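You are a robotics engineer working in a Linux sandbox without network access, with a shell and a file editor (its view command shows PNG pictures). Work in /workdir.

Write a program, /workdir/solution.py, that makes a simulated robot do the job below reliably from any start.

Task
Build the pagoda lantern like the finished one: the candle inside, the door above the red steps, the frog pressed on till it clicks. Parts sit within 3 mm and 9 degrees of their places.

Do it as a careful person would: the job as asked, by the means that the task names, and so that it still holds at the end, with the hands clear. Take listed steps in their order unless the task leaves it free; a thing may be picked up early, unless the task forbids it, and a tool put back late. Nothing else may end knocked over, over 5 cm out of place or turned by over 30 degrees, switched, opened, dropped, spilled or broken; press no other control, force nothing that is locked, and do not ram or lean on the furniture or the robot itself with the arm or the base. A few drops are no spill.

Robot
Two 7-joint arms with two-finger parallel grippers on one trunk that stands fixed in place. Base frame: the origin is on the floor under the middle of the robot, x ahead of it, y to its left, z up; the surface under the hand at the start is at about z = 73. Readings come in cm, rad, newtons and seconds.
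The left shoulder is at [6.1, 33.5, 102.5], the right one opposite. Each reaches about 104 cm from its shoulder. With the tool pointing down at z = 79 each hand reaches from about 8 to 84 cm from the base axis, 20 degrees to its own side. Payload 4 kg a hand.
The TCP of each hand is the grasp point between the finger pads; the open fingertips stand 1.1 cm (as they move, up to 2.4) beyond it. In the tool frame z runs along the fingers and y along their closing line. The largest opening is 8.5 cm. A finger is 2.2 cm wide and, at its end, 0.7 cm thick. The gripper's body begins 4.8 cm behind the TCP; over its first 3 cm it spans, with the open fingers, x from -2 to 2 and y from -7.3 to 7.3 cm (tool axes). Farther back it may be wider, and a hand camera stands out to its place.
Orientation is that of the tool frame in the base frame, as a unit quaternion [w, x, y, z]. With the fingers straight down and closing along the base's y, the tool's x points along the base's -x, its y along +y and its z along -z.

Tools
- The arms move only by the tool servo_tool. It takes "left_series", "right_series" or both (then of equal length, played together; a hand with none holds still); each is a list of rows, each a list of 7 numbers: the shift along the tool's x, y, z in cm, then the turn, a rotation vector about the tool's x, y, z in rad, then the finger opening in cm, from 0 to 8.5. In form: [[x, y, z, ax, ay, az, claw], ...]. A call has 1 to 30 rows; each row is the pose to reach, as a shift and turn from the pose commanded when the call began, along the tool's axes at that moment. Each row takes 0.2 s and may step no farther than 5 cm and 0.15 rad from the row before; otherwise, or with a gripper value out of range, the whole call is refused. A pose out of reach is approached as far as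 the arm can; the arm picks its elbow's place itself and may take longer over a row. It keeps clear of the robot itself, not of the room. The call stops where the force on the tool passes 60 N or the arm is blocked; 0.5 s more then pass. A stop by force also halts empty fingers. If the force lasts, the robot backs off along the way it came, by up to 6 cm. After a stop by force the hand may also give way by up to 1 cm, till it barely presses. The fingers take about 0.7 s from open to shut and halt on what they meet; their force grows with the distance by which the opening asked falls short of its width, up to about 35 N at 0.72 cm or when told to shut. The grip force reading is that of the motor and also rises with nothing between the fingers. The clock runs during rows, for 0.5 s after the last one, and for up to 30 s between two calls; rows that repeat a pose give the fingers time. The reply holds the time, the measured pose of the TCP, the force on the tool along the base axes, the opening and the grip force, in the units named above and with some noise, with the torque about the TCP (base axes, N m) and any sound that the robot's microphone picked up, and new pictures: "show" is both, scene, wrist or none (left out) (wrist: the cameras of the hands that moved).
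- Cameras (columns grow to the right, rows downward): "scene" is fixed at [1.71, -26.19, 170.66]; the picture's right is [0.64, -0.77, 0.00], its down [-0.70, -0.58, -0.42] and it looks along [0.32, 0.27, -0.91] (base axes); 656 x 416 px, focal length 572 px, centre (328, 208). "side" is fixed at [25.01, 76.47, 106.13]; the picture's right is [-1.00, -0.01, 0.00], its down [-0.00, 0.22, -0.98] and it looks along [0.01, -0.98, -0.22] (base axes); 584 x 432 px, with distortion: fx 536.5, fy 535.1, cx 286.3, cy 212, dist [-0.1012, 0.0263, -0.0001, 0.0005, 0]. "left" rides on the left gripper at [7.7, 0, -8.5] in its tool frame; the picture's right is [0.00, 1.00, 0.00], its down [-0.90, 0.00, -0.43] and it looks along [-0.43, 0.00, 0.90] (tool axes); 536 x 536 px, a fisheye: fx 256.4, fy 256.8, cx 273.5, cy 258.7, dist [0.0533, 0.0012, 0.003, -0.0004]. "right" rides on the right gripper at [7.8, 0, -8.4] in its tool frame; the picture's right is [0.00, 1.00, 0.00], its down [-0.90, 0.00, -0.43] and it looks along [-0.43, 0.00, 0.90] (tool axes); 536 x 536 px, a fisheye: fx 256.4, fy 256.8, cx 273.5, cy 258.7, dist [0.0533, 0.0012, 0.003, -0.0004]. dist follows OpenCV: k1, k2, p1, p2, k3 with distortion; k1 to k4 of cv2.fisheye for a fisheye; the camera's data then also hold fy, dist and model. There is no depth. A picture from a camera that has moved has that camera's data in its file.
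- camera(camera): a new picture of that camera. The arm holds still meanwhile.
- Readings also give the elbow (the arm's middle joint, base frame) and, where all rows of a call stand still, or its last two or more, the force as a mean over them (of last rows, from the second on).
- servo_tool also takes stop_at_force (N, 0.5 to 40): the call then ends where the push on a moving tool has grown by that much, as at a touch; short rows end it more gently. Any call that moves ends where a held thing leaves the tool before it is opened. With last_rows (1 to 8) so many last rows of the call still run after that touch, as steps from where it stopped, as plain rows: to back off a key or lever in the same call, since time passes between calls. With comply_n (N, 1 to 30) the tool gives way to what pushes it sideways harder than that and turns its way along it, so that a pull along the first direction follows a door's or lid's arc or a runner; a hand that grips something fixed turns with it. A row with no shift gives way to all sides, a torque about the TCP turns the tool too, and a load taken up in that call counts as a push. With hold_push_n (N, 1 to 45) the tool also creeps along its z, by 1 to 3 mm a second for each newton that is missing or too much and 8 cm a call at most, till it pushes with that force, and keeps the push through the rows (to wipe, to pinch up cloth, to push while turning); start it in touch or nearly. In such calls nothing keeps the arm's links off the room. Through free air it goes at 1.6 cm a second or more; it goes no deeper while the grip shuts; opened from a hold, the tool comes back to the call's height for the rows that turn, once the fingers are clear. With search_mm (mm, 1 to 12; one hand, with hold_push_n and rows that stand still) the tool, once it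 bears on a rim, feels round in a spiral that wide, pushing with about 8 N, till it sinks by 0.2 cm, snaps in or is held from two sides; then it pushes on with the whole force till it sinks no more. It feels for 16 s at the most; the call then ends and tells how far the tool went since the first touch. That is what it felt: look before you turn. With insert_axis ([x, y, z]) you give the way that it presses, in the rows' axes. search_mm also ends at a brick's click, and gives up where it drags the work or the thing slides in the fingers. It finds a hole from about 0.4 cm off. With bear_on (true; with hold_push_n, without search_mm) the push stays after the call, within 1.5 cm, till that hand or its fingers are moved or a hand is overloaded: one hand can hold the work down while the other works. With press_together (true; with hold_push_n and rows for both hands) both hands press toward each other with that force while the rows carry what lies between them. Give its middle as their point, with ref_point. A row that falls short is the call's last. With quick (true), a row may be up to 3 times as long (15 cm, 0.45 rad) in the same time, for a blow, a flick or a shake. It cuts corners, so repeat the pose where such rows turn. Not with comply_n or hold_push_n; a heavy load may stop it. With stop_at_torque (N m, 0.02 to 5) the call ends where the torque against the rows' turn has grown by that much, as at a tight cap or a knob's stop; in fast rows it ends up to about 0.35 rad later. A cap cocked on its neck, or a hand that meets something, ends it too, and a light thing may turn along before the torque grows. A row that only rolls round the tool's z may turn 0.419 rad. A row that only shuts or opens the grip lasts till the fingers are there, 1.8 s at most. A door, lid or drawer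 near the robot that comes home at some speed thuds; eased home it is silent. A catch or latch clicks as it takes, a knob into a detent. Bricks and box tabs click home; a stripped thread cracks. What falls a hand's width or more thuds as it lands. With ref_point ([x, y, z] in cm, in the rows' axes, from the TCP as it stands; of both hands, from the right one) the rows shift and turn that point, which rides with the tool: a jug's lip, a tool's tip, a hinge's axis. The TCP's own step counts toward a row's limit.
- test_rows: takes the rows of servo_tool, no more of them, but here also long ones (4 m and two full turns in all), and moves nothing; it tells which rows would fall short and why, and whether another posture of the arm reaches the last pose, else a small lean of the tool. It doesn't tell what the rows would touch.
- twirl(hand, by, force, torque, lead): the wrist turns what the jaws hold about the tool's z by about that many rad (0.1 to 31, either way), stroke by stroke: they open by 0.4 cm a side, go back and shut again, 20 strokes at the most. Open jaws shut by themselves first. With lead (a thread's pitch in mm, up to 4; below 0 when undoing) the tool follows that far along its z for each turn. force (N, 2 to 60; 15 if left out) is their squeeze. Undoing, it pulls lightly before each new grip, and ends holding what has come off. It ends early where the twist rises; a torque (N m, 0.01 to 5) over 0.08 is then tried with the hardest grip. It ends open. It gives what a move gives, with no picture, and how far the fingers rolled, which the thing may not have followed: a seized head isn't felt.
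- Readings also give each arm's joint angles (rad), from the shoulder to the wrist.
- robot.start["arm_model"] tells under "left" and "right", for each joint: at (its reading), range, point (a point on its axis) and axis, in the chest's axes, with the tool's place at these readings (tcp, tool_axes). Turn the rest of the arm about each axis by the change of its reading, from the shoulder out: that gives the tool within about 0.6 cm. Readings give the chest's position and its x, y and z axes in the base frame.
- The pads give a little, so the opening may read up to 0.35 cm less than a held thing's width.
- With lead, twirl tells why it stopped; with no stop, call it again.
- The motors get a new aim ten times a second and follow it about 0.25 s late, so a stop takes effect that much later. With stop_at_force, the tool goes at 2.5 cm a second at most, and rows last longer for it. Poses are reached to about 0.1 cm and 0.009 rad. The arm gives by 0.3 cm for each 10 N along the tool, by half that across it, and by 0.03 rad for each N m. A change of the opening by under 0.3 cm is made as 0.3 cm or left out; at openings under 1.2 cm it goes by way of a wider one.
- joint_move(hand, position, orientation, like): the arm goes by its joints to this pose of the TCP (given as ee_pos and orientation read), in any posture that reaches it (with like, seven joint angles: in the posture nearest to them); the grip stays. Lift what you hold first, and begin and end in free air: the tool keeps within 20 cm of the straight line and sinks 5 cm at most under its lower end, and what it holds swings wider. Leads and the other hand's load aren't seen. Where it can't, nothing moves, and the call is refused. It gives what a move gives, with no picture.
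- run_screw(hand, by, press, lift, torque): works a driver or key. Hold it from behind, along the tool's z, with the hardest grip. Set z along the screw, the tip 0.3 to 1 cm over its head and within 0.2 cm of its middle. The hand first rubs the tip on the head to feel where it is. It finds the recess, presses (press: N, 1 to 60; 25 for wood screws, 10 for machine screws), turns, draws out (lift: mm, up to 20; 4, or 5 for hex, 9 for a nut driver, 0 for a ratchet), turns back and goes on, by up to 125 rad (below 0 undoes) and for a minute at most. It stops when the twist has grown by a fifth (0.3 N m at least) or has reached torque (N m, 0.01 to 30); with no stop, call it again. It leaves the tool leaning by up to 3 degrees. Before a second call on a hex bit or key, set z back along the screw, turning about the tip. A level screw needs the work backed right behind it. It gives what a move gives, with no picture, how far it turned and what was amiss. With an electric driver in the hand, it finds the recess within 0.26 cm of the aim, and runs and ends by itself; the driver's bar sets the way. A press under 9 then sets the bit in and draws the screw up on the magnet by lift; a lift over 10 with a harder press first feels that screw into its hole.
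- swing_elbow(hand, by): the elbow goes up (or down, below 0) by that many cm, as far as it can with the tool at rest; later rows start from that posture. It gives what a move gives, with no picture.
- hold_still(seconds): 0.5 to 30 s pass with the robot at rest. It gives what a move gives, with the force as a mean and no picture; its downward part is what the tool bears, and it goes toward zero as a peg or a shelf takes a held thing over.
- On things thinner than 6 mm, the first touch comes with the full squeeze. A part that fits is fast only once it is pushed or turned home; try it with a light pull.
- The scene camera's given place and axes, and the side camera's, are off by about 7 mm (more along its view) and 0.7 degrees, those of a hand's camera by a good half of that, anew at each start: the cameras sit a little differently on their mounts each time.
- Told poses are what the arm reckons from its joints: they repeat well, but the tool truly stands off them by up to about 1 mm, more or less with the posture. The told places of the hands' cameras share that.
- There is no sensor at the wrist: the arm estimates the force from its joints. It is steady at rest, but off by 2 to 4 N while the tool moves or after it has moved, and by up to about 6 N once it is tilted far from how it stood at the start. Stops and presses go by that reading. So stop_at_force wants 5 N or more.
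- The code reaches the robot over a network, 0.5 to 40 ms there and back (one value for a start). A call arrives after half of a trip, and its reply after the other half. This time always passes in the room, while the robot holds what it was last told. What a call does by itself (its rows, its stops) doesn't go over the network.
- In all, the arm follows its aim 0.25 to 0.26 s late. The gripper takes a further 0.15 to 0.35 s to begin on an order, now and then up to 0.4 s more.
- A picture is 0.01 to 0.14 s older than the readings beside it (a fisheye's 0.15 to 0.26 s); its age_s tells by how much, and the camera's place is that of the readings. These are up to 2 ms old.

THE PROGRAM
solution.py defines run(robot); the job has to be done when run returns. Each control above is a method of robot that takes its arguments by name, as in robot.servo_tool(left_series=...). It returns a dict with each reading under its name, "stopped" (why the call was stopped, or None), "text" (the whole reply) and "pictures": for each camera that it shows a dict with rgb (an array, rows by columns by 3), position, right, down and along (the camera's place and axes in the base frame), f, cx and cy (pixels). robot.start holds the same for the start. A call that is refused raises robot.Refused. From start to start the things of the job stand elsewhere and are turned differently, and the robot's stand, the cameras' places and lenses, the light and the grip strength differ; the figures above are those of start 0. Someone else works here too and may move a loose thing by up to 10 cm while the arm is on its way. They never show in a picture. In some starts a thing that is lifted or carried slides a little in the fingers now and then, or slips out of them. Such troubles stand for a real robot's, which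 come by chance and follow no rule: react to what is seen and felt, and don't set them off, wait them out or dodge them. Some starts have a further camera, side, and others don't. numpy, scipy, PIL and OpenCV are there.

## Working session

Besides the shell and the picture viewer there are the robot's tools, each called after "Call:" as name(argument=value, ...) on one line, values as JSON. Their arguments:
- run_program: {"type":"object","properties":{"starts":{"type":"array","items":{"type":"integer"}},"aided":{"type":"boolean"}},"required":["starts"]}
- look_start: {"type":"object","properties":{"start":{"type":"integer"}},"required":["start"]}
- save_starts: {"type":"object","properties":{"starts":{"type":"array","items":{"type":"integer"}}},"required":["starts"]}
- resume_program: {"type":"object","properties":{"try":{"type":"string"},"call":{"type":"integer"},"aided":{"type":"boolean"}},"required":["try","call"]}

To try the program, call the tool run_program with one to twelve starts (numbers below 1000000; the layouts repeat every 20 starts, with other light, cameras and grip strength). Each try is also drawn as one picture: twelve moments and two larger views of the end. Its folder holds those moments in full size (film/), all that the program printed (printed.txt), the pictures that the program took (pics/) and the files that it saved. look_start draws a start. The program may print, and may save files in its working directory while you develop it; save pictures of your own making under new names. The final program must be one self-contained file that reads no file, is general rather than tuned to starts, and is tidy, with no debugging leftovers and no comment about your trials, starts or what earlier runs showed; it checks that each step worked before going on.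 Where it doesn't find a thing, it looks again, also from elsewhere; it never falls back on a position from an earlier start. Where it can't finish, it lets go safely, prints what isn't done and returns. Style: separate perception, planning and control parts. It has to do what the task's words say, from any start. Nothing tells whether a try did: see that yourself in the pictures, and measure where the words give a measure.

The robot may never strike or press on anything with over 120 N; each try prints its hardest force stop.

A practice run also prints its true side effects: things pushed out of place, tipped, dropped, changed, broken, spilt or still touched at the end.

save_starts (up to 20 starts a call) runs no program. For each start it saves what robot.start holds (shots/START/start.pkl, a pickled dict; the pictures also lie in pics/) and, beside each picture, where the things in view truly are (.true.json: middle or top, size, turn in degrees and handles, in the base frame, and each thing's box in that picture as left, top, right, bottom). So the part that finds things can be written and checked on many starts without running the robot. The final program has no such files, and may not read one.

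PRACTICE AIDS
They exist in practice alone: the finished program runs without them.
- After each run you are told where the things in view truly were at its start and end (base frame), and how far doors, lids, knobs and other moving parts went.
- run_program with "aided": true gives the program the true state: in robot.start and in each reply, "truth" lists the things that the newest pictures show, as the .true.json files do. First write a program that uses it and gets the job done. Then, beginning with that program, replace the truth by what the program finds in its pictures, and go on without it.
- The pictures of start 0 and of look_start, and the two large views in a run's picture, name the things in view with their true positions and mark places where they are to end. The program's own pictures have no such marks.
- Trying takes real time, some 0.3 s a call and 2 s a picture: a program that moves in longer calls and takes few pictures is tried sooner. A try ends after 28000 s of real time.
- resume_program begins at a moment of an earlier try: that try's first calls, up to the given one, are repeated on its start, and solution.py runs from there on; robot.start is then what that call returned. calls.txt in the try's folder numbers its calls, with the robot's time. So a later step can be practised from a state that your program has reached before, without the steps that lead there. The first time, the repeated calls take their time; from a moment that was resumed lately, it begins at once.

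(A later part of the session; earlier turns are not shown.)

```bash
cd /workdir && ls && cat dev/hooks.json && wc -l src/*.py lantern.py && cat build.sh && cat solution.py && ls runs | tail -30
```

```text
__pycache__
build.sh
dev
lantern.py
lst.py
pics
runs
shots
solution.py
src
start0
t.py
t2.py
{"frog":[12,0,-15],"drop":3,"kinds":[1,2,3,4,5,6,7,8],"share":[0.3,0.9],"tilt":[0,0.4,-0.6,-0.7]}
   258 src/a_shapes.py
   175 src/b_camera.py
   377 src/c_find.py
   259 src/d_world.py
   453 src/e_plan.py
   157 src/f_control.py
   428 src/g_task.py
  2119 lantern.py
  4226 total
#!/bin/sh
cd /workdir; python - <<'P'
import glob
open('lantern.py','w').write('\n\n'.join(open(f).read() for f in sorted(glob.glob('src/*.py'))))
P
import sys; sys.path[:0]=['/workdir/dev','/workdir']
import lantern, rec
def run(robot): rec.run(lantern, robot)
020_start203
020_start204
020_start205
020_start206
020_start207
020_start216
021_start201
021_start203
021_start204
021_start207
021_start208
021_start216
022_start223
022_start225
022_start227
022_start229
022_start231
022_start233
022_start235
022_start236
022_start237
022_start239
023_start240
023_start242
023_start245
023_start246
023_start250
023_start252
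023_start254
023_start258
```

```bash
cd /workdir && cat src/a_shapes.py src/b_camera.py
```

```text
"""Builds the pagoda lantern from its loose parts, guided by the two hand cameras.

Lengths are in cm, angles in rad. A pose is a 4 x 4 matrix. A part's own frame has its origin
under the middle of its foot, z up and x toward its front (steps, door, the frog's head).
"""
import itertools
from contextlib import suppress
from dataclasses import dataclass
from functools import cache, cached_property, partial

import cv2
import numpy as np
from scipy import ndimage
from scipy.optimize import least_squares
from scipy.spatial import ConvexHull
from scipy.spatial.transform import Rotation

TABLE = 73.0
UP = np.array([0.0, 0.0, 1.0])
QUARTER = np.pi / 2
WOOD, STONE, WHITE, RED, TAN, SAGE, JADE, MOSS, LIME, DARK, BAMBOO, CLOTH = range(12)


# ---------------------------------------------------------------------------------- geometry

def turn(vector):
    return Rotation.from_rotvec(vector).as_matrix()


def turn_vector(matrix):
    return Rotation.from_matrix(matrix[..., :3, :3]).as_rotvec()


def pose(position=(0, 0, 0), rotation=np.eye(3)):
    matrix = np.eye(4)
    matrix[:3, :3], matrix[:3, 3] = rotation, position
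    return matrix


def squared(matrix):
    """The nearest proper pose."""
    return pose(matrix[:3, 3], Rotation.from_matrix(matrix[:3, :3]).as_matrix())


def upright(position, yaw):
    return pose(position, turn(UP * yaw))


def shifted(matrix, shift):
    return pose(matrix[:3, 3] + shift, matrix[:3, :3])


def apply(matrix, points):
    return points @ matrix[:3, :3].T + matrix[:3, 3]


def yaw_of(matrix):
    return np.arctan2(matrix[1, 0] - matrix[0, 1], matrix[0, 0] + matrix[1, 1])


def tilt_of(matrix):
    return np.arccos(np.clip(matrix[2, 2], -1, 1))


def stands(place):
    """Whether a part in this pose stands upright on the table."""
    return tilt_of(place) < 0.03 and place[2, 3] < TABLE + 0.2


def wrap(angle, period=2 * np.pi):
    return (angle + period / 2) % period - period / 2


def unit(vectors):
    return vectors / (np.linalg.norm(vectors, axis=-1, keepdims=True) + 1e-12)


def ring(z, half, corner):
    """Outline of a square with round corners; a circle where corner equals half."""
    angles = np.linspace(0, QUARTER, 7 if corner > 1 else 3 if corner > 0.1 else 1)
    arc = np.column_stack([half - corner + corner * np.cos(angles),
                           half - corner + corner * np.sin(angles), np.full(len(angles), z)])
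    return np.vstack([arc @ turn(UP * k * QUARTER).T for k in range(4)])


def block(bottom, top, half, corner=0.0, bevel=0.0, foot=0.0):
    """A square block with round corners, bevelled at its top and at its foot."""
    levels = (bottom, 0.7 * foot), (bottom + foot, 0), (top - bevel, 0), (top - 0.3 * bevel, 0.3 * bevel), (top, bevel)
    return np.vstack([ring(z, half - inset, max(corner - inset, 0)) for z, inset in levels])


def box(xs, ys, zs):
    return np.array(list(itertools.product(xs, ys, zs)), float)


def blob(centre, radii, pitch=0.0):
    around, along = np.meshgrid(np.arange(8) * np.pi / 4, np.linspace(-1.2, 1.2, 5))
    ball = np.stack([np.cos(around) * np.cos(along), np.sin(around) * np.cos(along), np.sin(along)], -1)
    return (ball.reshape(-1, 3) * radii) @ turn([0, -pitch, 0]).T + centre


def eaves(half, corner, hem, lift, lip, neck, height):
    """Convex pieces of a square roof whose corners curl up."""
    angles = np.array([np.pi / 8, np.pi / 4])
    edge = np.vstack([np.column_stack([np.full(4, half), np.linspace(0, half - corner, 4)]),
                      half - corner + corner * np.column_stack([np.cos(angles), np.sin(angles)])])
    cuts = []
    for point in edge:
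        rise, out = hem + lift * (point[1] / edge[-1, 1]) ** 2.5, point / point.max()
        cuts.append([[*(point - inset * lip * out), rise + up * lip]
                     for inset, up in ((0.5, 0), (0.15, 0.15), (0, 0.5), (0.15, 0.85), (0.5, 1))]
                    + [[*(neck * out), 0], [*(neck * out), 0.9 * height]])
    cuts = np.array(cuts)
    mirrored = cuts[:, :, [1, 0, 2]]
    pieces = [np.vstack([*cuts[:2], *cuts[:2] * [1, -1, 1]]), np.vstack(cuts[1:3]),
              np.vstack(mirrored[1:3]), np.vstack([*cuts[2:], *mirrored[2:]])]
    return [piece @ turn(UP * k * QUARTER).T for k in range(4) for piece in pieces]


class Shape:
    """A body made of convex pieces, each of one material."""

    def __init__(self, pieces, spacing=0.55):
        self.pieces = [(material, points[ConvexHull(points).vertices]) for material, points in pieces]
        self.materials = np.array([material for material, _ in pieces])
        self.corners = np.vstack([points for _, points in self.pieces])
        self.centre = (self.corners.min(0) + self.corners.max(0)) / 2
        self.radius = np.linalg.norm(self.corners - self.centre, axis=1).max()
        planes, edges, sides, owners, faces = [], [], [], [], []
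        for index, (_, points) in enumerate(self.pieces):
            hull = ConvexHull(points)
            normals = hull.equations[:, :3]
            planes.append(np.unique(hull.equations.round(4), axis=0))
            faces += [(points[face], normal, index) for face, normal in zip(hull.simplices, normals)]
            for face, corner in np.ndindex(hull.neighbors.shape):
                other = hull.neighbors[face, corner]
                if face < other and normals[face] @ normals[other] < 0.9999:
                    edges.append(points[np.delete(hull.simplices[face], corner)])
                    sides.append(normals[[face, other]])
                    owners.append(index)
        self.starts = np.cumsum([0] + [len(p) for p in planes[:-1]])
        self.planes = np.vstack(planes)
        self.edges, self.sides, self.owners = np.array(edges), np.array(sides), np.array(owners)
        self.faces, self.spacing = faces, spacing

    @cached_property
    def skin(self):
        """Evenly spread points of the outer surface, with their normals, materials and areas."""
        triangles, normals, owners = (np.array(column) for column in zip(*self.faces))
        areas = np.linalg.norm(np.cross(*(triangles[:, 1:] - triangles[:, :1]).transpose(1, 0, 2)), axis=1) / 2
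        count = int(12 * areas.sum() / self.spacing ** 2)
        chosen = np.searchsorted(np.cumsum(areas), (np.arange(count) + 0.5) * areas.sum() / count)
        points = np.einsum('ij,ijk->ik', np.random.default_rng(0).dirichlet([1, 1, 1], count), triangles[chosen])
        outside = self.depth(points + 0.03 * normals[chosen]) > 0
        points, chosen = points[outside], chosen[outside]
        keys = np.column_stack([np.floor(points / self.spacing), np.round(normals[chosen] * 0.8),
                                self.materials[owners[chosen]]])
        keys, group, sizes = np.unique(keys, axis=0, return_inverse=True, return_counts=True)
        sums = np.zeros((len(keys), 6))
        np.add.at(sums, group.ravel(), np.hstack([points, normals[chosen]]))
        normals, materials = unit(sums[:, 3:]), keys[:, -1].astype(int)
        materials[np.isin(materials, (JADE, MOSS)) & (normals[:, 2] < -0.8)] = STONE       # these are bare beneath
        return sums[:, :3] / sizes[:, None], normals, materials, sizes * areas.sum() / count

    def resting(self, rotation, spot=(0, 0, 0)):
        """The pose in which the body, so turned, has its middle over a spot and its lowest point level with it."""
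        middle = rotation @ (self.centre * UP)
        return pose(spot - np.array([*middle[:2], (self.corners @ rotation[2]).min()]), rotation)

    def depth(self, points):
        """About how far points lie outside the body; below zero inside."""
        heights = points.astype(np.float32) @ self.planes[:, :3].T.astype(np.float32) + self.planes[:, 3].astype(np.float32)
        return np.maximum.reduceat(heights, self.starts, axis=1).min(1)

    def cast(self, origin, rays):
        """Distance along each ray to the body (inf for a miss) and the material met."""
        slopes = (rays @ self.planes[:, :3].T).astype(np.float32) + np.float32(1e-9)
        lengths = -(self.planes[:, :3] @ origin + self.planes[:, 3]).astype(np.float32) / slopes
        enter = np.maximum.reduceat(np.where(slopes < 0, lengths, -np.inf), self.starts, axis=1)
        leave = np.minimum.reduceat(np.where(slopes > 0, lengths, np.inf), self.starts, axis=1)
        enter[(enter > leave) | (enter < 0)] = np.inf
        return enter.min(1), self.materials[enter.argmin(1)]


# ---------------------------------------------------------------------------------- the parts

@dataclass(eq=False)
class Kind:
    """One kind of part: its shape, its seat in the lantern and where the fingers take it."""
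    name: str
    shape: Shape
    level: float            # height of its foot above the table in the finished lantern
    width: float            # across the faces that are gripped
    grip: float             # height of the fingertips above its foot
    symmetry: float         # turn that leaves it looking the same; 0 for any turn
    lying: tuple = ()       # tilts, in degrees, at which it comes to rest after a fall
    handles: tuple = ()     # heights above its foot and widths by which it is taken when it lies
    round: bool = False

    def rotations(self, tilts):
        """Its different rotations at these tilts, given in degrees, all leaning the same way."""
        headings = np.arange(4 if self.round and self.symmetry else 1) * QUARTER
        return [turn([0, np.radians(tilt), 0]) @ turn(UP * heading) for tilt in tilts for heading in headings]

    @property
    def outline_turn(self):
        """The turn that leaves its outline the same; 0 for any turn."""
        return 0.0 if self.round else QUARTER

    def nearest_turn(self, yaw):
        """Of the turns that leave it looking the same, the one nearest to yaw."""
        return yaw - wrap(yaw, self.symmetry) if self.symmetry else yaw


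def lantern_kinds():
    steps = np.vstack([box((3.9, 5.55), (-1.56, 1.56), (1.26, 1.55)), box((3.9, 4.15), (-1.56, 1.56), (2.6,))])
    plinth = [(STONE, block(0, 1.26, 5.46, 1.0, 0.2, 0.12)), (STONE, block(1.26, 2.6, 3.9, 0.7, 0.2)), (RED, steps),
              (STONE, block(2.6, 3.7, 1.2, 0.3, 0.2))]
    column = [(STONE, block(0, 4.43, 2.08, 0.39, 0.19, 0.12)), (STONE, block(4.4, 5.5, 0.9, 0.25, 0.2))]
    floor = [(STONE, np.vstack([ring(0, 2.05, 0.3), block(1.15, 2.26, 2.88, 0.54, 0.17)])), (TAN, block(2.26, 2.93, 2.04))]
    candle = [(RED, block(0, 2.32, 1.54, 1.54))]
    chamber = [(WHITE, block(0, 5.4, 2.69)), (TAN, block(5.4, 6.43, 1.01, 0.15, 0.1))]
    large_roof = ([(SAGE, piece) for piece in eaves(5.21, 0.93, 0.2, 0.82, 0.56, 2.0, 2.35)]
                  + [(SAGE, block(2.0, 3.5, 2.0, 0.3, 0.15)), (SAGE, block(3.5, 4.6, 0.75, 0.2, 0.15))])
    storey = [(WHITE, block(0, 3.04, 1.62, 0.35, 0.15, 0.17)), (WHITE, block(3.0, 4.1, 0.65, 0.15, 0.15))]
    small_roof = ([(JADE, piece) for piece in eaves(3.74, 0.8, 0.07, 0.69, 0.62, 1.4, 2.1)]
                  + [(JADE, block(1.8, 3.3, 1.4, 0.2, 0.1)), (TAN, blob((0, 0, 3.85), (0.36, 0.36, 0.38)))])
    frog = [(MOSS, block(0, 1.55, 1.71, 1.71, 0.59, 0.3)),
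            (LIME, blob((0.1, 0, 2.55), (1.45, 0.55, 0.55), 0.45)), (LIME, blob((-0.65, 0, 1.9), (0.7, 1.05, 0.55)))]
    return [Kind('plinth', Shape(plinth), 0.0, 7.8, 1.4, 2 * np.pi),
            Kind('column', Shape(column), 2.6, 4.2, 1.5, QUARTER, (90, 138), ((2.3, 4.2), (3.3, 4.2))),
            Kind('floor', Shape(floor), 7.0, 5.8, 0.4, QUARTER, (90, 148), ((1.6, 5.8),)),
            Kind('candle', Shape(candle, 0.4), 9.3, 3.1, 1.0, 0.0, (90,), ((1.16, 3.1),), round=True),
            Kind('chamber', Shape(chamber), 9.3, 5.4, 2.0, 2 * np.pi, (90, 149), ((2.7, 5.4), (3.9, 5.4))),
            Kind('large roof', Shape(large_roof), 14.7, 4.0, 2.45, QUARTER, (144,), ((3.3, 4.0),)),
            Kind('storey', Shape(storey, 0.4), 18.2, 3.2, 0.6, QUARTER, (90, 137), ((1.6, 3.2),)),
            Kind('small roof', Shape(small_roof), 21.2, 2.8, 2.15, QUARTER, (137,), ((3.1, 2.8), (0.4, 7.45))),
            Kind('frog', Shape(frog, 0.3), 24.5, 3.36, 0.3, 2 * np.pi, (120,), ((0.8, 3.36),), round=True)]


KINDS = PLINTH, COLUMN, FLOOR, CANDLE, CHAMBER, LARGE_ROOF, STOREY, SMALL_ROOF, FROG = lantern_kinds()


def fingertip(opening):
    """How far the fingertips stand beyond the TCP."""
    return np.sqrt(5.75 ** 2 - (opening / 2 - 0.55) ** 2) - 3.3


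def hand_pieces(opening):
    """Convex pieces of the gripper as its own camera sees it, in the tool frame."""
    tip, gap = fingertip(opening), opening / 2
    pieces = [np.vstack([box((-1.2, 1.2), (-3.6, 3.6), (-4.9,)), box((-3.5, 3.5), (-5, 5), (-9.5,))])]
    for side in (-1, 1):
        pieces += [np.vstack([box((-1.1, 1.1), (side * gap, side * (gap + 0.75)), (tip,)),
                              box((-1.2, 1.2), (side * gap, side * (gap + 1.5)), (tip - 3.9,))]),
                   np.vstack([box((-1.3, 1.3), (side * (gap + 0.1), side * (gap + 3.2)), (tip - 4.1,)),
                              box((-2, 2), (side * 0.5, side * (5.3 + 0.4 * gap)), (-7.5, -9.5))])]
    return pieces
# ---------------------------------------------------------------------------------- perception: cameras

# Each material against the table's wood, in log units: redness, blueness and brightness; their
# spreads; and how redness and blueness follow the brightness.
LOOKS = np.array([
    [0.00, 0.01, -0.02, 0.018, 0.028, 0.15, -0.07, 0.12],     # wood
    [-0.04, -0.07, 0.30, 0.020, 0.032, 0.26, -0.06, 0.08],    # stone
    [-0.19, 0.21, 0.65, 0.025, 0.035, 0.38, -0.05, 0.05],     # white
    [0.86, 0.11, -0.46, 0.200, 0.080, 0.45, -0.27, 0.10],     # red
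    [-0.10, -0.17, 0.50, 0.018, 0.055, 0.28, -0.06, 0.10],    # tan
    [-0.36, -0.04, 0.20, 0.030, 0.030, 0.25, 0.04, 0.15],     # sage
    [-0.54, -0.06, 0.05, 0.060, 0.045, 0.25, 0.08, 0.19],     # jade
    [-0.52, -0.42, -0.10, 0.110, 0.140, 0.35, 0.14, 0.30],    # moss
    [-0.41, -0.69, 0.43, 0.045, 0.130, 0.24, -0.02, 0.15],    # lime
    [-0.10, 0.12, -1.10, 0.100, 0.100, 0.40, 0.00, 0.00],     # dark
    [-0.06, -0.22, 0.63, 0.012, 0.025, 0.14, -0.06, 0.13],    # bamboo
    [-0.40, 0.55, 0.00, 0.120, 0.200, 0.45, 0.10, -0.20],     # blue cloth
], np.float32)


def camera_pose(picture):
    return squared(pose(picture['position'], np.column_stack([picture['right'], picture['down'], picture['along']])))


def speckle(shade):
    """How mottled the picture is round each pixel; single edges and lines don't count."""
    detail = cv2.GaussianBlur(np.abs(shade - cv2.GaussianBlur(shade, (0, 0), 2.5)), (0, 0), 2)
    return cv2.dilate(cv2.erode(detail, np.ones((17, 17))), np.ones((9, 9)))


class View:
    """One picture of a hand camera, with the tool's pose and opening at that moment."""

    def __init__(self, picture, mount_error, tool, opening):
        self.picture, self.rgb, self.tool, self.opening = picture, picture['rgb'], tool, opening
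        self.told = camera_pose(picture)
        self.focal = np.array([picture['f'], picture['fy']])
        self.middle = np.array([picture['cx'], picture['cy']])
        self.lens = np.array([*picture['dist'][:4][::-1], 1.0])
        self.mount(mount_error)

    def mount(self, error):
        true = self.told @ pose(error[:3], turn(error[3:]))
        self.eye, self.axes = true[:3, 3], true[:3, :3]

    def remounted(self, error):
        return View(self.picture, error, self.tool, self.opening)

    def project(self, points):
        local = (points - self.eye) @ self.axes
        aside = np.hypot(local[..., 0], local[..., 1]) + 1e-9
        angle = np.arctan2(aside, local[..., 2])
        radius = angle * np.polyval(self.lens, np.minimum(angle, 1.5) ** 2)
        return local[..., :2] * (radius / aside)[..., None] * self.focal + self.middle

    def local_rays(self, pixels):
        plane = (pixels - self.middle) / self.focal
        radius = angle = np.linalg.norm(plane, axis=-1)
        for _ in range(6):
            angle = radius / np.polyval(self.lens, angle ** 2)
        return np.concatenate([unit(plane) * np.sin(angle)[..., None], np.cos(angle)[..., None]], -1)

    def on_table(self, pixels):
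        rays = self.local_rays(pixels) @ self.axes.T
        return self.eye + rays * ((TABLE - self.eye[2]) / np.minimum(rays[..., 2], -0.05))[..., None]

    def pixels(self):
        return np.indices(self.rgb.shape[:2])[::-1].transpose(1, 2, 0).astype(float)

    def cover(self, pieces, margin):
        """Mask of the pixels that these convex pieces (points in the base frame) may hide."""
        mask = np.zeros(self.rgb.shape[:2], np.uint8)
        for points in pieces:
            points = points[:: 1 + len(points) // 40]
            between = np.concatenate([(share * points[:, None] + (1 - share) * points).reshape(-1, 3) for share in (0.25, 0.5)])
            ahead = between[unit(between - self.eye) @ self.axes[:, 2] > 0.1]
            if len(ahead) > 2:
                outline = cv2.convexHull(self.project(ahead).astype(np.float32))
                cv2.fillConvexPoly(mask, np.round(outline).astype(np.int32), 1)
        return cv2.dilate(mask, cv2.getStructuringElement(cv2.MORPH_ELLIPSE, (2 * margin + 1,) * 2)) > 0

    @cached_property
    def clear(self):
        """Mask of the pixels that show the room: inside the lens's circle and not behind the gripper."""
        inside = np.linalg.norm(self.pixels() - self.middle, axis=-1) < 1.05 * self.focal[0]
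        inside[[0, -1]] = inside[:, [0, -1]] = False
        return inside & ~self.cover([apply(self.tool, piece) for piece in hand_pieces(self.opening)], 2)

    @cached_property
    def wood(self):
        """The table's colour in this picture: the middle one of the smooth browns below the camera."""
        smooth = cv2.GaussianBlur(self.rgb.astype(np.float32), (0, 0), 1.5) + 6
        red, green, blue = np.log(smooth).transpose(2, 0, 1)
        near = np.linalg.norm((self.on_table(self.pixels()) - self.eye)[..., :2], axis=-1) < 45
        brown = (red - green > 0.1) & (red - green < 0.35) & (green - blue > 0.08) & (green - blue < 0.33)
        chosen = self.clear & near & brown & (np.abs(green - cv2.blur(green, (9, 9))) < 0.03)
        return np.median(smooth[chosen if chosen.sum() > 500 else self.clear], axis=0)

    @cached_property
    def tint(self):
        """The picture in units of the wood's colour."""
        return (cv2.GaussianBlur(self.rgb.astype(np.float32), (0, 0), 0.8) + 6) / self.wood

    @cached_property
    def chances(self):
        """For each material, the chance that a pixel shows it."""
        red, green, blue = np.log(self.tint).transpose(2, 0, 1)
        likely = []
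        for redness, blueness, brightness, *spreads, red_slope, blue_slope in LOOKS:
            lit = green - brightness
            gaps = red - green - redness - red_slope * lit, blue - green - blueness - blue_slope * lit, lit
            likely.append((1 + sum((gap / spread) ** 2 for gap, spread in zip(gaps, spreads)) / 6) ** -4.5 / np.prod(spreads))
        likely = np.array(likely)
        likely[WOOD] /= 1 + (speckle(green) / 0.02) ** 4
        return likely / likely.sum(0)

    @cached_property
    def pattern(self):
        """The fine detail of the picture's brightness, redness and blueness, which hardly depends on the light."""
        red, green, blue = np.log(self.tint).transpose(2, 0, 1)
        shades = np.dstack([0.4 * green, red - green, blue - green]).astype(np.float32)
        return np.tanh(10 * (cv2.GaussianBlur(shades, (0, 0), 0.8) - cv2.GaussianBlur(shades, (0, 0), 5)))

    def sample(self, image, pixels):
        """Values of an image of this view at pixels (rows, columns, 2); zero outside the picture."""
        return cv2.remap(image, pixels.astype(np.float32), None, cv2.INTER_LINEAR)


def grid(xs, ys, z):
    x, y = np.meshgrid(xs, ys, indexing='ij')
    return np.dstack([x, y, np.full(x.shape, z)])


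def landmarks(view, spot):
    """SIFT features round a spot of the table: their places on it, their rays and their descriptors."""
    span = np.arange(-16, 16, 0.06)
    places = grid(spot[0] + span, spot[1] + span, TABLE + 1)
    pixels = view.project(places).astype(np.float32)
    flat = cv2.remap(cv2.cvtColor(view.rgb, cv2.COLOR_RGB2GRAY), pixels, None, cv2.INTER_CUBIC)
    flat = np.clip(flat * (100 / view.wood[1]), 0, 255).astype(np.uint8)
    usable = view.sample(cv2.erode(view.clear.astype(np.uint8), np.ones((21, 21))), pixels)
    sift = cv2.SIFT_create(1500, contrastThreshold=0.012, enable_precise_upscale=True)
    points, descriptors = sift.detectAndCompute(flat, usable)
    if len(points) < 2:
        return None
    at = np.float32([point.pt for point in points])[:, None]
    return at[:, 0] * 0.06, view.local_rays(view.sample(pixels, at)[:, 0]), descriptors


def calibrate(views, spot):
    """The mount error that makes the views agree on what they share, and how many matches bear it out."""
    marked = [(view, marks) for view in views if (marks := landmarks(view, spot))]
    pairs = []
    for (first, a), (second, b) in itertools.combinations(marked, 2):
        matches = [(best.queryIdx, best.trainIdx) for best, rival in cv2.BFMatcher().knnMatch(a[2], b[2], k=2)
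                   if best.distance < 0.75 * rival.distance]
        if matches and np.linalg.norm(first.eye - second.eye) > 2:
            i, j = np.array(matches).T
            near = np.linalg.norm(a[0][i] - b[0][j], axis=1) < 3.5
            pairs.append((first, second, a[1][i[near]], b[1][j[near]]))

    def misfit(error):
        for view in views:
            view.mount(error)
        gaps = [0.3 * error / np.repeat([0.4, 0.007], 3)]
        for first, second, a, b in pairs:
            a, b, base = a @ first.axes.T, b @ second.axes.T, second.eye - first.eye
            spread = np.sqrt((np.cross(base, a) ** 2 + np.cross(base, b) ** 2).sum(1) / 2)
            gaps.append(np.cross(a, b) @ base / spread * first.focal[0] * np.sqrt(40 / max(len(a), 40)))
        return np.concatenate(gaps)

    error = np.zeros(6)
    for scale in (3, 0.5):
        error = least_squares(misfit, error, loss='cauchy', f_scale=scale, x_scale=np.repeat([1, 0.02], 3)).x
    return error, int((np.abs(misfit(error)[6:]) < 0.6).sum())
```

```bash
cd /workdir && cat src/c_find.py
```

```text
# ---------------------------------------------------------------------------------- perception: finding things

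@dataclass
class Table:
    """The table top's extent; the wall stands along its far edge."""
    low: np.ndarray
    high: np.ndarray

    def inset(self, points):
        """How far points lie inside the edge."""
        return np.minimum(points[..., :2] - self.low, self.high - points[..., :2]).min(-1)


def flat_chances(views, places, materials):
    """The mean chance over the views that these places show one of the materials, and how many see them."""
    total, seen = 0, 0
    for view in views:
        pixels = view.project(places)
        total = total + view.sample(view.chances[materials].sum(0) * view.clear, pixels)
        seen = seen + view.sample(view.clear.astype(np.float32), pixels)
    return total / np.maximum(seen, 0.5), seen


def find_table(views):
    places = grid(np.arange(5, 100, 0.25), np.arange(-70, 70, 0.25), TABLE)
    wood = ndimage.binary_opening(flat_chances(views, places, [WOOD])[0] > 0.5, iterations=4)
    labels, count = ndimage.label(wood)
    if not count:
        return None
    top = places[labels == 1 + np.bincount(labels.ravel())[1:].argmax()][:, :2]
    return Table(np.percentile(top, 0.3, axis=0), np.percentile(top, 99.7, axis=0))


def material_kinship():
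    """How much a pixel of the second material speaks for a surface of the first."""
    kinship = np.full((len(LOOKS),) * 2, -0.5, np.float32)
    kinship[:, WOOD], kinship[:, DARK] = -1, 0
    kinship[STONE, TAN] = kinship[TAN, STONE] = kinship[JADE, SAGE] = kinship[JADE, MOSS] = 0.2
    kinship[MOSS, LIME] = kinship[LIME, MOSS] = 0.5
    np.fill_diagonal(kinship, 1)
    return kinship


KINSHIP = material_kinship()


class Evidence:
    """What some views say about where a shape is, leaving out the pixels that known things account for.

    Wary evidence doesn't take white for a part where the wall or the floor may show it.
    """

    def __init__(self, views, table, known=(), wary=False):
        self.views, self.table, self.wary = views, table, wary
        self.free, self.pieces = [view.clear.copy() for view in views], []
        for shape, place in known:
            self.claim(shape, place)

    def claim(self, shape, place):
        self.pieces += [(material, apply(place, points)) for material, points in shape.pieces]
        for view, free in zip(self.views, self.free):
            free &= ~view.cover([apply(place, points) for _, points in shape.pieces], 1)

    def reveal(self, shape):
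        """Takes back in the pixels where the shape's colours show in front of known things of other colours."""
        own = [material for material in set(shape.materials) if material != TAN]
        alike = [points for material, points in self.pieces if material in own]
        for view, free in zip(self.views, self.free):
            shown = ndimage.binary_opening(view.chances[own].sum(0) > 0.5, iterations=2)
            free |= ndimage.binary_dilation(shown, iterations=6) & view.clear & ~view.cover(alike, 1)

    @cached_property
    def votes(self):
        """For each view and material, how much each pixel speaks for it."""
        maps = [np.tensordot(KINSHIP, view.chances, 1) for view in self.views]
        for view, votes in zip(self.views, maps) if self.wary else ():
            room = self.table.inset(view.on_table(view.pixels())) < 0.7
            votes[WHITE][room] = np.minimum(votes[WHITE][room], 0)
        return maps

    def ask(self, index, points, materials):
        """The votes of one view for these materials at these points, and where it has a say."""
        pixels = np.rint(self.views[index].project(points)).astype(int)
        free = self.free[index]
        row, column = pixels[..., 1].clip(0, free.shape[0] - 1), pixels[..., 0].clip(0, free.shape[1] - 1)
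        return self.votes[index][materials, row, column] * free[row, column], free[row, column]

    def support(self, shape, rotation, positions, budget=2000):
        """Area (cm2 a view) that agrees with the shape at each position, less the area that disagrees."""
        stride = 1 + len(shape.skin[0]) // (2 * budget)
        points, normals, materials, areas = (column[::stride] for column in shape.skin)
        total = np.zeros(len(positions))
        for index, view in enumerate(self.views):
            facing = np.maximum(unit(view.eye - positions - rotation @ shape.centre) @ rotation @ normals.T, 0)
            shown = facing.max(0) > 0
            votes, _ = self.ask(index, positions[:, None] + points[shown] @ rotation.T, materials[shown])
            total += (votes * facing[:, shown]) @ areas[shown] * stride
        return total / len(self.views)

    def weigh(self, shape, place):
        """Areas (cm2 a view) of the shape's unhidden side: agreeing less disagreeing, open to view, and all of it."""
        points, normals, materials, areas = shape.skin
        sums = np.array([0, 1e-3, 1e-2])
        for index, view in enumerate(self.views):
            eye = apply(np.linalg.inv(place), view.eye)
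            weights = np.maximum((unit(eye - points) * normals).sum(1), 0) * areas
            front = weights > 0
            weights[front] *= shape.cast(eye, unit(points[front] - eye))[0] > np.linalg.norm(points[front] - eye, axis=1) - 0.4
            votes, free = self.ask(index, apply(place, points), materials)
            sums += weights @ votes, weights @ free, weights.sum()
        return sums / len(self.views)

    def agreement(self, shape, place):
        """From -1 to 1, how well the shape is borne out where it can be seen; and how much of it can be."""
        agreed, seen, whole = self.weigh(shape, place)
        return agreed / seen, seen / whole

    def credit(self, shape, place):
        """The agreement, lowered where little of the shape can be seen."""
        agreed, seen = self.agreement(shape, place)
        return agreed * np.sqrt(seen)

    def climb(self, shape, place, step, swing):
        """Slides and turns the shape on the table to where it is best supported."""
        offsets = grid(np.arange(-2, 3), np.arange(-2, 3), 0).reshape(-1, 3)
        pivot = shape.centre * UP
        for budget in (100, 200, 400, 800):
            tries = []
            for yaw in (0, -swing, swing) if swing else (0,):
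                rotation = turn(UP * yaw) @ place[:3, :3]
                positions = apply(place, pivot) - rotation @ pivot + step * offsets
                scores = self.support(shape, rotation, positions, budget)
                tries.append((scores.max(), pose(positions[scores.argmax()], rotation)))
            place = max(tries, key=lambda entry: entry[0])[1]
            step, swing = step / 2, swing / 2
        return place

    def search(self, shape, rest, symmetry, near=None, reach=np.inf):
        """The best supported place of a shape that rests on the table so rotated, anywhere or near a point."""
        step = np.clip(shape.radius / 3, 0.9, 2.0)
        centres = grid(*(np.arange(low + 1, high - 1, step) for low, high in zip(self.table.low, self.table.high)), TABLE).reshape(-1, 3)
        if near is not None:
            centres = centres[np.linalg.norm(centres[:, :2] - near[:2], axis=1) < reach]
        if not len(centres):
            return np.eye(4)
        turns = [shape.resting(turn(UP * yaw) @ rest) for yaw in np.arange(0, max(symmetry, 0.1) - 0.01, np.pi / 6)]
        rough = self.support(shape, turns[0][:3, :3], centres + turns[0][:3, 3], 40)
        results = []
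        for _ in range(3):
            gaps = np.linalg.norm(centres - centres[rough.argmax()], axis=1)
            nearby = centres[gaps < 2.3 * step]
            scores = np.array([self.support(shape, each[:3, :3], nearby + each[:3, 3], 150) for each in turns])
            which, where = np.unravel_index(scores.argmax(), scores.shape)
            results.append(self.climb(shape, shifted(turns[which], nearby[where]), step / 2.5, 0.2 if symmetry else 0))
            rough[gaps < 1.5 * shape.radius] = -np.inf
            if np.isinf(rough.max()):
                break
        return max(results, key=partial(self.credit, shape))


# ---------------------------------------------------------------------------------- perception: exact poses

ON_TABLE = np.array([1, 1, 0, 0, 0, 0.2])
ANYHOW = np.array([1, 1, 1, 0.3, 0.3, 0.3])


def outline(shape, place, view):
    """Points of the shape's visible edges, in its own frame, with their outward directions and materials."""
    eye = apply(np.linalg.inv(place), view.eye)
    facing = np.einsum('ijk,ik->ij', shape.sides, unit(eye - shape.edges[:, 0]))
    rim = (facing[:, 0] > 0) != (facing[:, 1] > 0)
    lengths = np.linalg.norm(shape.edges[:, 1] - shape.edges[:, 0], axis=1) * rim
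    spacing = 3 * np.linalg.norm(eye - shape.centre) / view.focal[0]
    along = np.arange(spacing / 2, lengths.sum(), spacing)
    edge = np.searchsorted(np.cumsum(lengths), along)
    start, run = shape.edges[edge, 0], shape.edges[edge, 1] - shape.edges[edge, 0]
    points = start + run * ((along - np.cumsum(lengths)[edge]) / lengths[edge] + 1)[:, None]
    outward = unit(np.cross(run, points - eye))
    outward *= np.sign((outward * shape.sides[edge].sum(1)).sum(1))[:, None]
    materials = shape.materials[shape.owners[edge]]
    distance, beyond = shape.cast(eye, unit(points + 0.08 * outward - eye))
    behind = distance - np.linalg.norm(points - eye, axis=1)
    keep = (behind > -0.15) & ((beyond != materials) | np.isinf(behind)) & (materials != LIME)
    return points[keep], outward[keep], materials[keep]


def edge_offsets(view, free, pixels, normals, materials, reach):
    """How far along each normal the picture shows that material's edge, and how plainly (0 to 1)."""
    steps = np.arange(-reach - 4, reach + 4.01, 0.5)
    tangents = normals[:, ::-1] * [1, -1]
    strips = [pixels[:, None] + steps[:, None] * normals[:, None] + aside * tangents[:, None] for aside in (-3, -1.5, 0, 1.5, 3)]
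    red, green, blue = np.mean([view.sample(view.tint, strip) for strip in strips], axis=0).transpose(2, 0, 1)
    change = ndimage.gaussian_filter1d(np.array([0.25 * green, red - green, blue - green]), 1.5, axis=2, order=1)
    own = np.zeros(green.shape)
    for material in np.unique(materials):
        kin = view.chances[KINSHIP[material] >= 0.5].sum(0)
        own[materials == material] = np.mean([view.sample(kin, strip[materials == material]) for strip in strips], axis=0)
    drop = ndimage.correlate1d(own, np.r_[np.ones(6), np.zeros(5), -np.ones(6)] / 6, axis=1)
    strength = np.linalg.norm(change, axis=0)
    merit = strength * (0.1 + np.maximum(drop, 0)) * np.exp(-0.5 * (steps / reach) ** 2) * (np.abs(steps) <= reach)
    best, rows = merit.argmax(1).clip(2, len(steps) - 3), np.arange(len(pixels))
    best += strength[rows[:, None], best[:, None] + [-1, 0, 1]].argmax(1) - 1
    before, peak, after = (strength[rows, best + k] for k in (-1, 0, 1))
    offsets = steps[best] + 0.5 * np.clip(0.5 * (before - after) / np.minimum(before - 2 * peak + after, -1e-6), -1, 1)
    usable = view.sample(free.astype(np.float32), strips[2])[:, np.abs(steps) <= 2].min(1) > 0.5
    return offsets, usable * np.clip(peak / 0.02, 0, 1) * np.clip(0.15 + drop[rows, best], 0, 1)


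def swayed(place, pivot, change):
    """A pose after three shifts and three turns in the axes of a pivot."""
    return pivot @ pose(change[:3], turn(change[3:])) @ np.linalg.inv(pivot) @ place


def edge_rows(shape, place, view, free, reach, project, change):
    """A row for each point of the outline: how it moves with each number of change, how far off its edge is and how plain."""
    points, outward, materials = outline(shape, place, view)
    if not len(points):
        return np.zeros((0, len(change) + 2))
    moved = [project(change + 1e-3 * axis, view, points) for axis in np.eye(len(change))]
    pixels = project(change, view, points)
    normals = unit(project(change, view, points + 0.02 * outward) - pixels)
    slopes = [((each - pixels) * normals).sum(1) * 1e3 for each in moved]
    return np.column_stack([*slopes, *edge_offsets(view, free, pixels, normals, materials, reach)])


def fit_rows(rows, change, slack, reach):
    """The change that brings the most points onto their edges, held back by its slack; and how much plain edge then fits."""
    slopes, offsets, plain, step = rows[:, :-2], rows[:, -2], rows[:, -1], np.zeros(len(change))
    for scale in (reach, reach / 2, reach / 3, reach / 3):
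        weights = 0.15 * plain / (1 + ((offsets - slopes @ step) / scale) ** 2)
        step = np.linalg.solve(slopes.T * weights @ slopes + np.diag(slack ** -2.0), slopes.T * weights @ offsets - change / slack ** 2)
    return change + step, plain @ np.exp(-(offsets - slopes @ step) ** 2 / 2)


def fit(shape, place, evidence, slack, reaches=(7, 5, 3, 3), expected=None, pivot=None):
    """Moves the shape till its edges lie on those in the pictures. Returns the pose and how much plain edge fits.

    slack tells how far it may be from the expected pose: three shifts and three turns about its middle or a pivot.
    """
    expected = place if expected is None else expected
    pivot = pose(apply(expected, shape.centre)) if pivot is None else pivot
    posed = partial(swayed, expected, pivot)

    def project(change, view, points):
        return view.project(apply(posed(change), points))

    start = np.linalg.inv(pivot) @ place @ np.linalg.inv(expected) @ pivot
    change, merit = np.r_[start[:3, 3], turn_vector(start)], 0.0
    for reach in reaches:
        rows = [edge_rows(shape, posed(change), view, free, reach, project, change) for view, free in zip(evidence.views, evidence.free)]
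        change, merit = fit_rows(np.vstack(rows), change, np.maximum(slack, 1e-4), reach)
    return posed(change), merit


def trim_mount(error, views, things, table):
    """A camera's mount error, corrected till things of known size that rest on the table fit all its views at once."""
    def posed(k, change):
        x, y, yaw = change[6:].reshape(-1, 3)[k]
        return upright((x, y, 0), 0) @ things[k][1] @ upright((0, 0, 0), yaw)

    def project(k, change, view, points):
        view.mount(error + change[:6])
        return view.project(apply(posed(k, change), points))

    frees = [Evidence(views, table, things[:k] + things[k + 1:]).free for k in range(len(things))]
    slack = np.r_[np.repeat([0.1, 0.003], 3), np.tile([1, 1, 0.1], len(things))]
    change = np.zeros(len(slack))
    for reach in (9, 6, 4, 3):
        rows = [edge_rows(shape, posed(k, change), view, free, reach, partial(project, k), change)
                for k, (shape, _) in enumerate(things) for view, free in zip(views, frees[k])]
        change, _ = fit_rows(np.vstack(rows), change, slack, reach)
    return error + change[:6]


def fit_on_table(kind, place, evidence, reaches=(7, 5, 3, 3)):
    """Like fit, for a part that keeps its height and its tilt."""
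    return fit(kind.shape, place, evidence, ON_TABLE * [1, 1, 1, 1, 1, not (kind.round and stands(place))], reaches)[0]


def distinct(places, angle):
    """The poses that are turned by more than that angle against all earlier ones kept."""
    kept = []
    for place in places:
        if all(np.linalg.norm(turn_vector(np.linalg.inv(other) @ place)) > angle for other in kept):
            kept.append(place)
    return kept


def fit_freely(kind, middle, reach, evidence):
    """The pose of a part within reach of a point, however it may lie or lean: the best fit from many starts."""
    shape, cube = kind.shape, box(*[np.arange(-2, 3)] * 3)

    def placed(rotation, middles, budget):
        positions = middles - rotation @ shape.centre
        positions[:, 2] = np.maximum(positions[:, 2], shape.resting(rotation, UP * TABLE)[2, 3])
        scores = evidence.support(shape, rotation, positions, budget)
        return scores.max(), pose(positions[scores.argmax()], rotation)

    def climbed(place, steps):
        for step in steps:
            score, place = placed(place[:3, :3], apply(place, shape.centre) + step * cube, 150)
        return score, place

    _, rough = placed(np.eye(3), middle + box(*[np.arange(-reach, reach + 0.1)] * 3), 60)
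    fits = []
    for tilt in (0, 20, 50, *kind.lying):
        rotations = [turn(UP * yaw) @ rotation for rotation in kind.rotations([tilt])
                     for yaw in np.arange(0, 2 * np.pi if tilt % 180 else max(kind.outline_turn, 0.1), np.pi / 9)]
        starts = [climbed(pose(apply(rough, shape.centre) - rotation @ shape.centre, rotation), (0.7, 0.25)) for rotation in rotations]
        for place in distinct([place for _, place in sorted(starts, key=lambda entry: -entry[0])], 0.6)[:7]:
            place, _ = fit(shape, place, evidence, ANYHOW, (12, 9, 7, 5))
            place, merit = fit(shape, place, evidence, ANYHOW, (5, 3, 3))
            fits.append((merit * max(evidence.weigh(shape, place)[0], 0), place))
    place = max(fits, key=lambda entry: entry[0])[1]
    if tilt_of(place) < max(0.1, 0.5 / shape.radius) and place[2, 3] < TABLE + 0.7:
        return fit_on_table(kind, upright([*place[:2, 3], TABLE], yaw_of(place)), evidence)
    return place


def face_wick(place, evidence):
    """The candle's pose, turned over where the pale wick shows on its other end or is missing from this one."""
    ends = place, place @ pose(2 * CANDLE.shape.centre, turn([np.pi, 0, 0]))
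    wick, wax = grid(*[np.arange(-0.4, 0.41, 0.05)] * 2, 2.4), ring(2.32, 0.9, 0.9)[None]
    votes = np.zeros(2)
    for view in evidence.views:
        for k, end in enumerate(ends):
            if unit(view.eye - apply(end, wick[0, 0])) @ end[:3, 2] > 0.25:
                green, plain = (view.sample(view.tint, view.project(apply(end, points)))[..., 1] for points in (wick, wax))
                votes[k] += 1.5 if green.max() > 1.4 * np.median(plain) else -1
    return ends[int(votes[1] > votes[0])]


def face_steps(place, evidence):
    """The plinth's pose, turned by quarters so that its front is where the red steps are."""
    turns = [place @ upright((0, 0, 0), k * QUARTER) for k in range(4)]
    red = [flat_chances(evidence.views, apply(each, grid([4.2, 4.6, 5.0], [-1, 0, 1], 2.0)), [RED])[0].mean() for each in turns]
    return turns[int(np.argmax(red))]


def face_door(place, evidence):
    """The chamber's pose, turned by quarters so that its front is the door; and by what margin that is so.

    The door is dark over its whole width, a side has one small window, the back is plain.
    """
    def patch(ys, zs):
        return box((2.69,), ys, zs)[None]

    patches = patch((-1.8, -1.6, 1.6, 1.8), (3.0, 3.4, 3.8)), patch((-0.7, 0.7), (3.5, 3.65, 3.8)), patch((-0.3, 0, 0.3), (2.9, 3.1, 3.3))
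    turns, costs = [place @ upright((0, 0, 0), k * QUARTER) for k in range(4)], np.zeros(4)
    for view, free in zip(evidence.views, evidence.free):
        for k, face in enumerate(turns):
            sight = view.eye - apply(face, np.array([2.69, 0, 3]))
            quality = np.clip((unit(sight) @ face[:3, 0] - 0.25) / 0.2, 0, 1) * min(1, 25 / np.linalg.norm(sight)) ** 2
            pixels = [view.project(apply(face, points)) for points in patches]
            if quality and all(view.sample(free.astype(np.float32), each).min() > 0.5 for each in pixels):
                wall, door, window = (np.log(view.sample(view.tint, each)[..., 1].mean()) for each in pixels)
                door, window = np.clip(abs(wall - door) / 0.4, 0, 1), np.clip(abs(wall - window) / 0.2, 0, 1)
                for front in range(4):
                    costs[front] += quality * (2 * (door - (k == front)) ** 2 + (window - ((k - front) % 4 != 2)) ** 2)
    return turns[int(costs.argmin())], np.sort(costs)[1] - costs.min()


def face_frog(place, evidence):
    """The frog's pose, turned about its axis to fit its four pale feet and its bright green body."""
    feet = np.vstack([box(np.array([-0.15, 0, 0.15]) + x, np.array([-0.15, 0, 0.15]) + side * y, (1.5,))
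                      for x, y in ((1.07, 0.9), (-0.12, 1.38)) for side in (-1, 1)])
    body = np.array([(1.15, 0, 3.05), (0.9, 0, 3.05), (0.5, 0, 3.0), (-0.5, 0, 2.5), (-1.1, 0, 2.0), (-0.7, 0.7, 2.1), (-0.7, -0.7, 2.1)])
    turns = [place @ upright((0, 0, 0), yaw) for yaw in np.arange(-np.pi, np.pi, 0.02)]
    scores = sum(flat_chances(evidence.views, np.array([apply(each, points) for each in turns]), materials)[0].mean(1)
                 for points, materials in ((feet, [WHITE, SAGE]), (body, [LIME])))
    return turns[int(ndimage.gaussian_filter1d(scores, 3, mode='nearest').argmax())]


@cache
def lantern(count):
    """The shape of the lantern's lowest parts, so many of them, when they sit in their places."""
    return Shape([(material, points + UP * kind.level) for kind in KINDS[:count] for material, points in kind.shape.pieces], 0.8)
```

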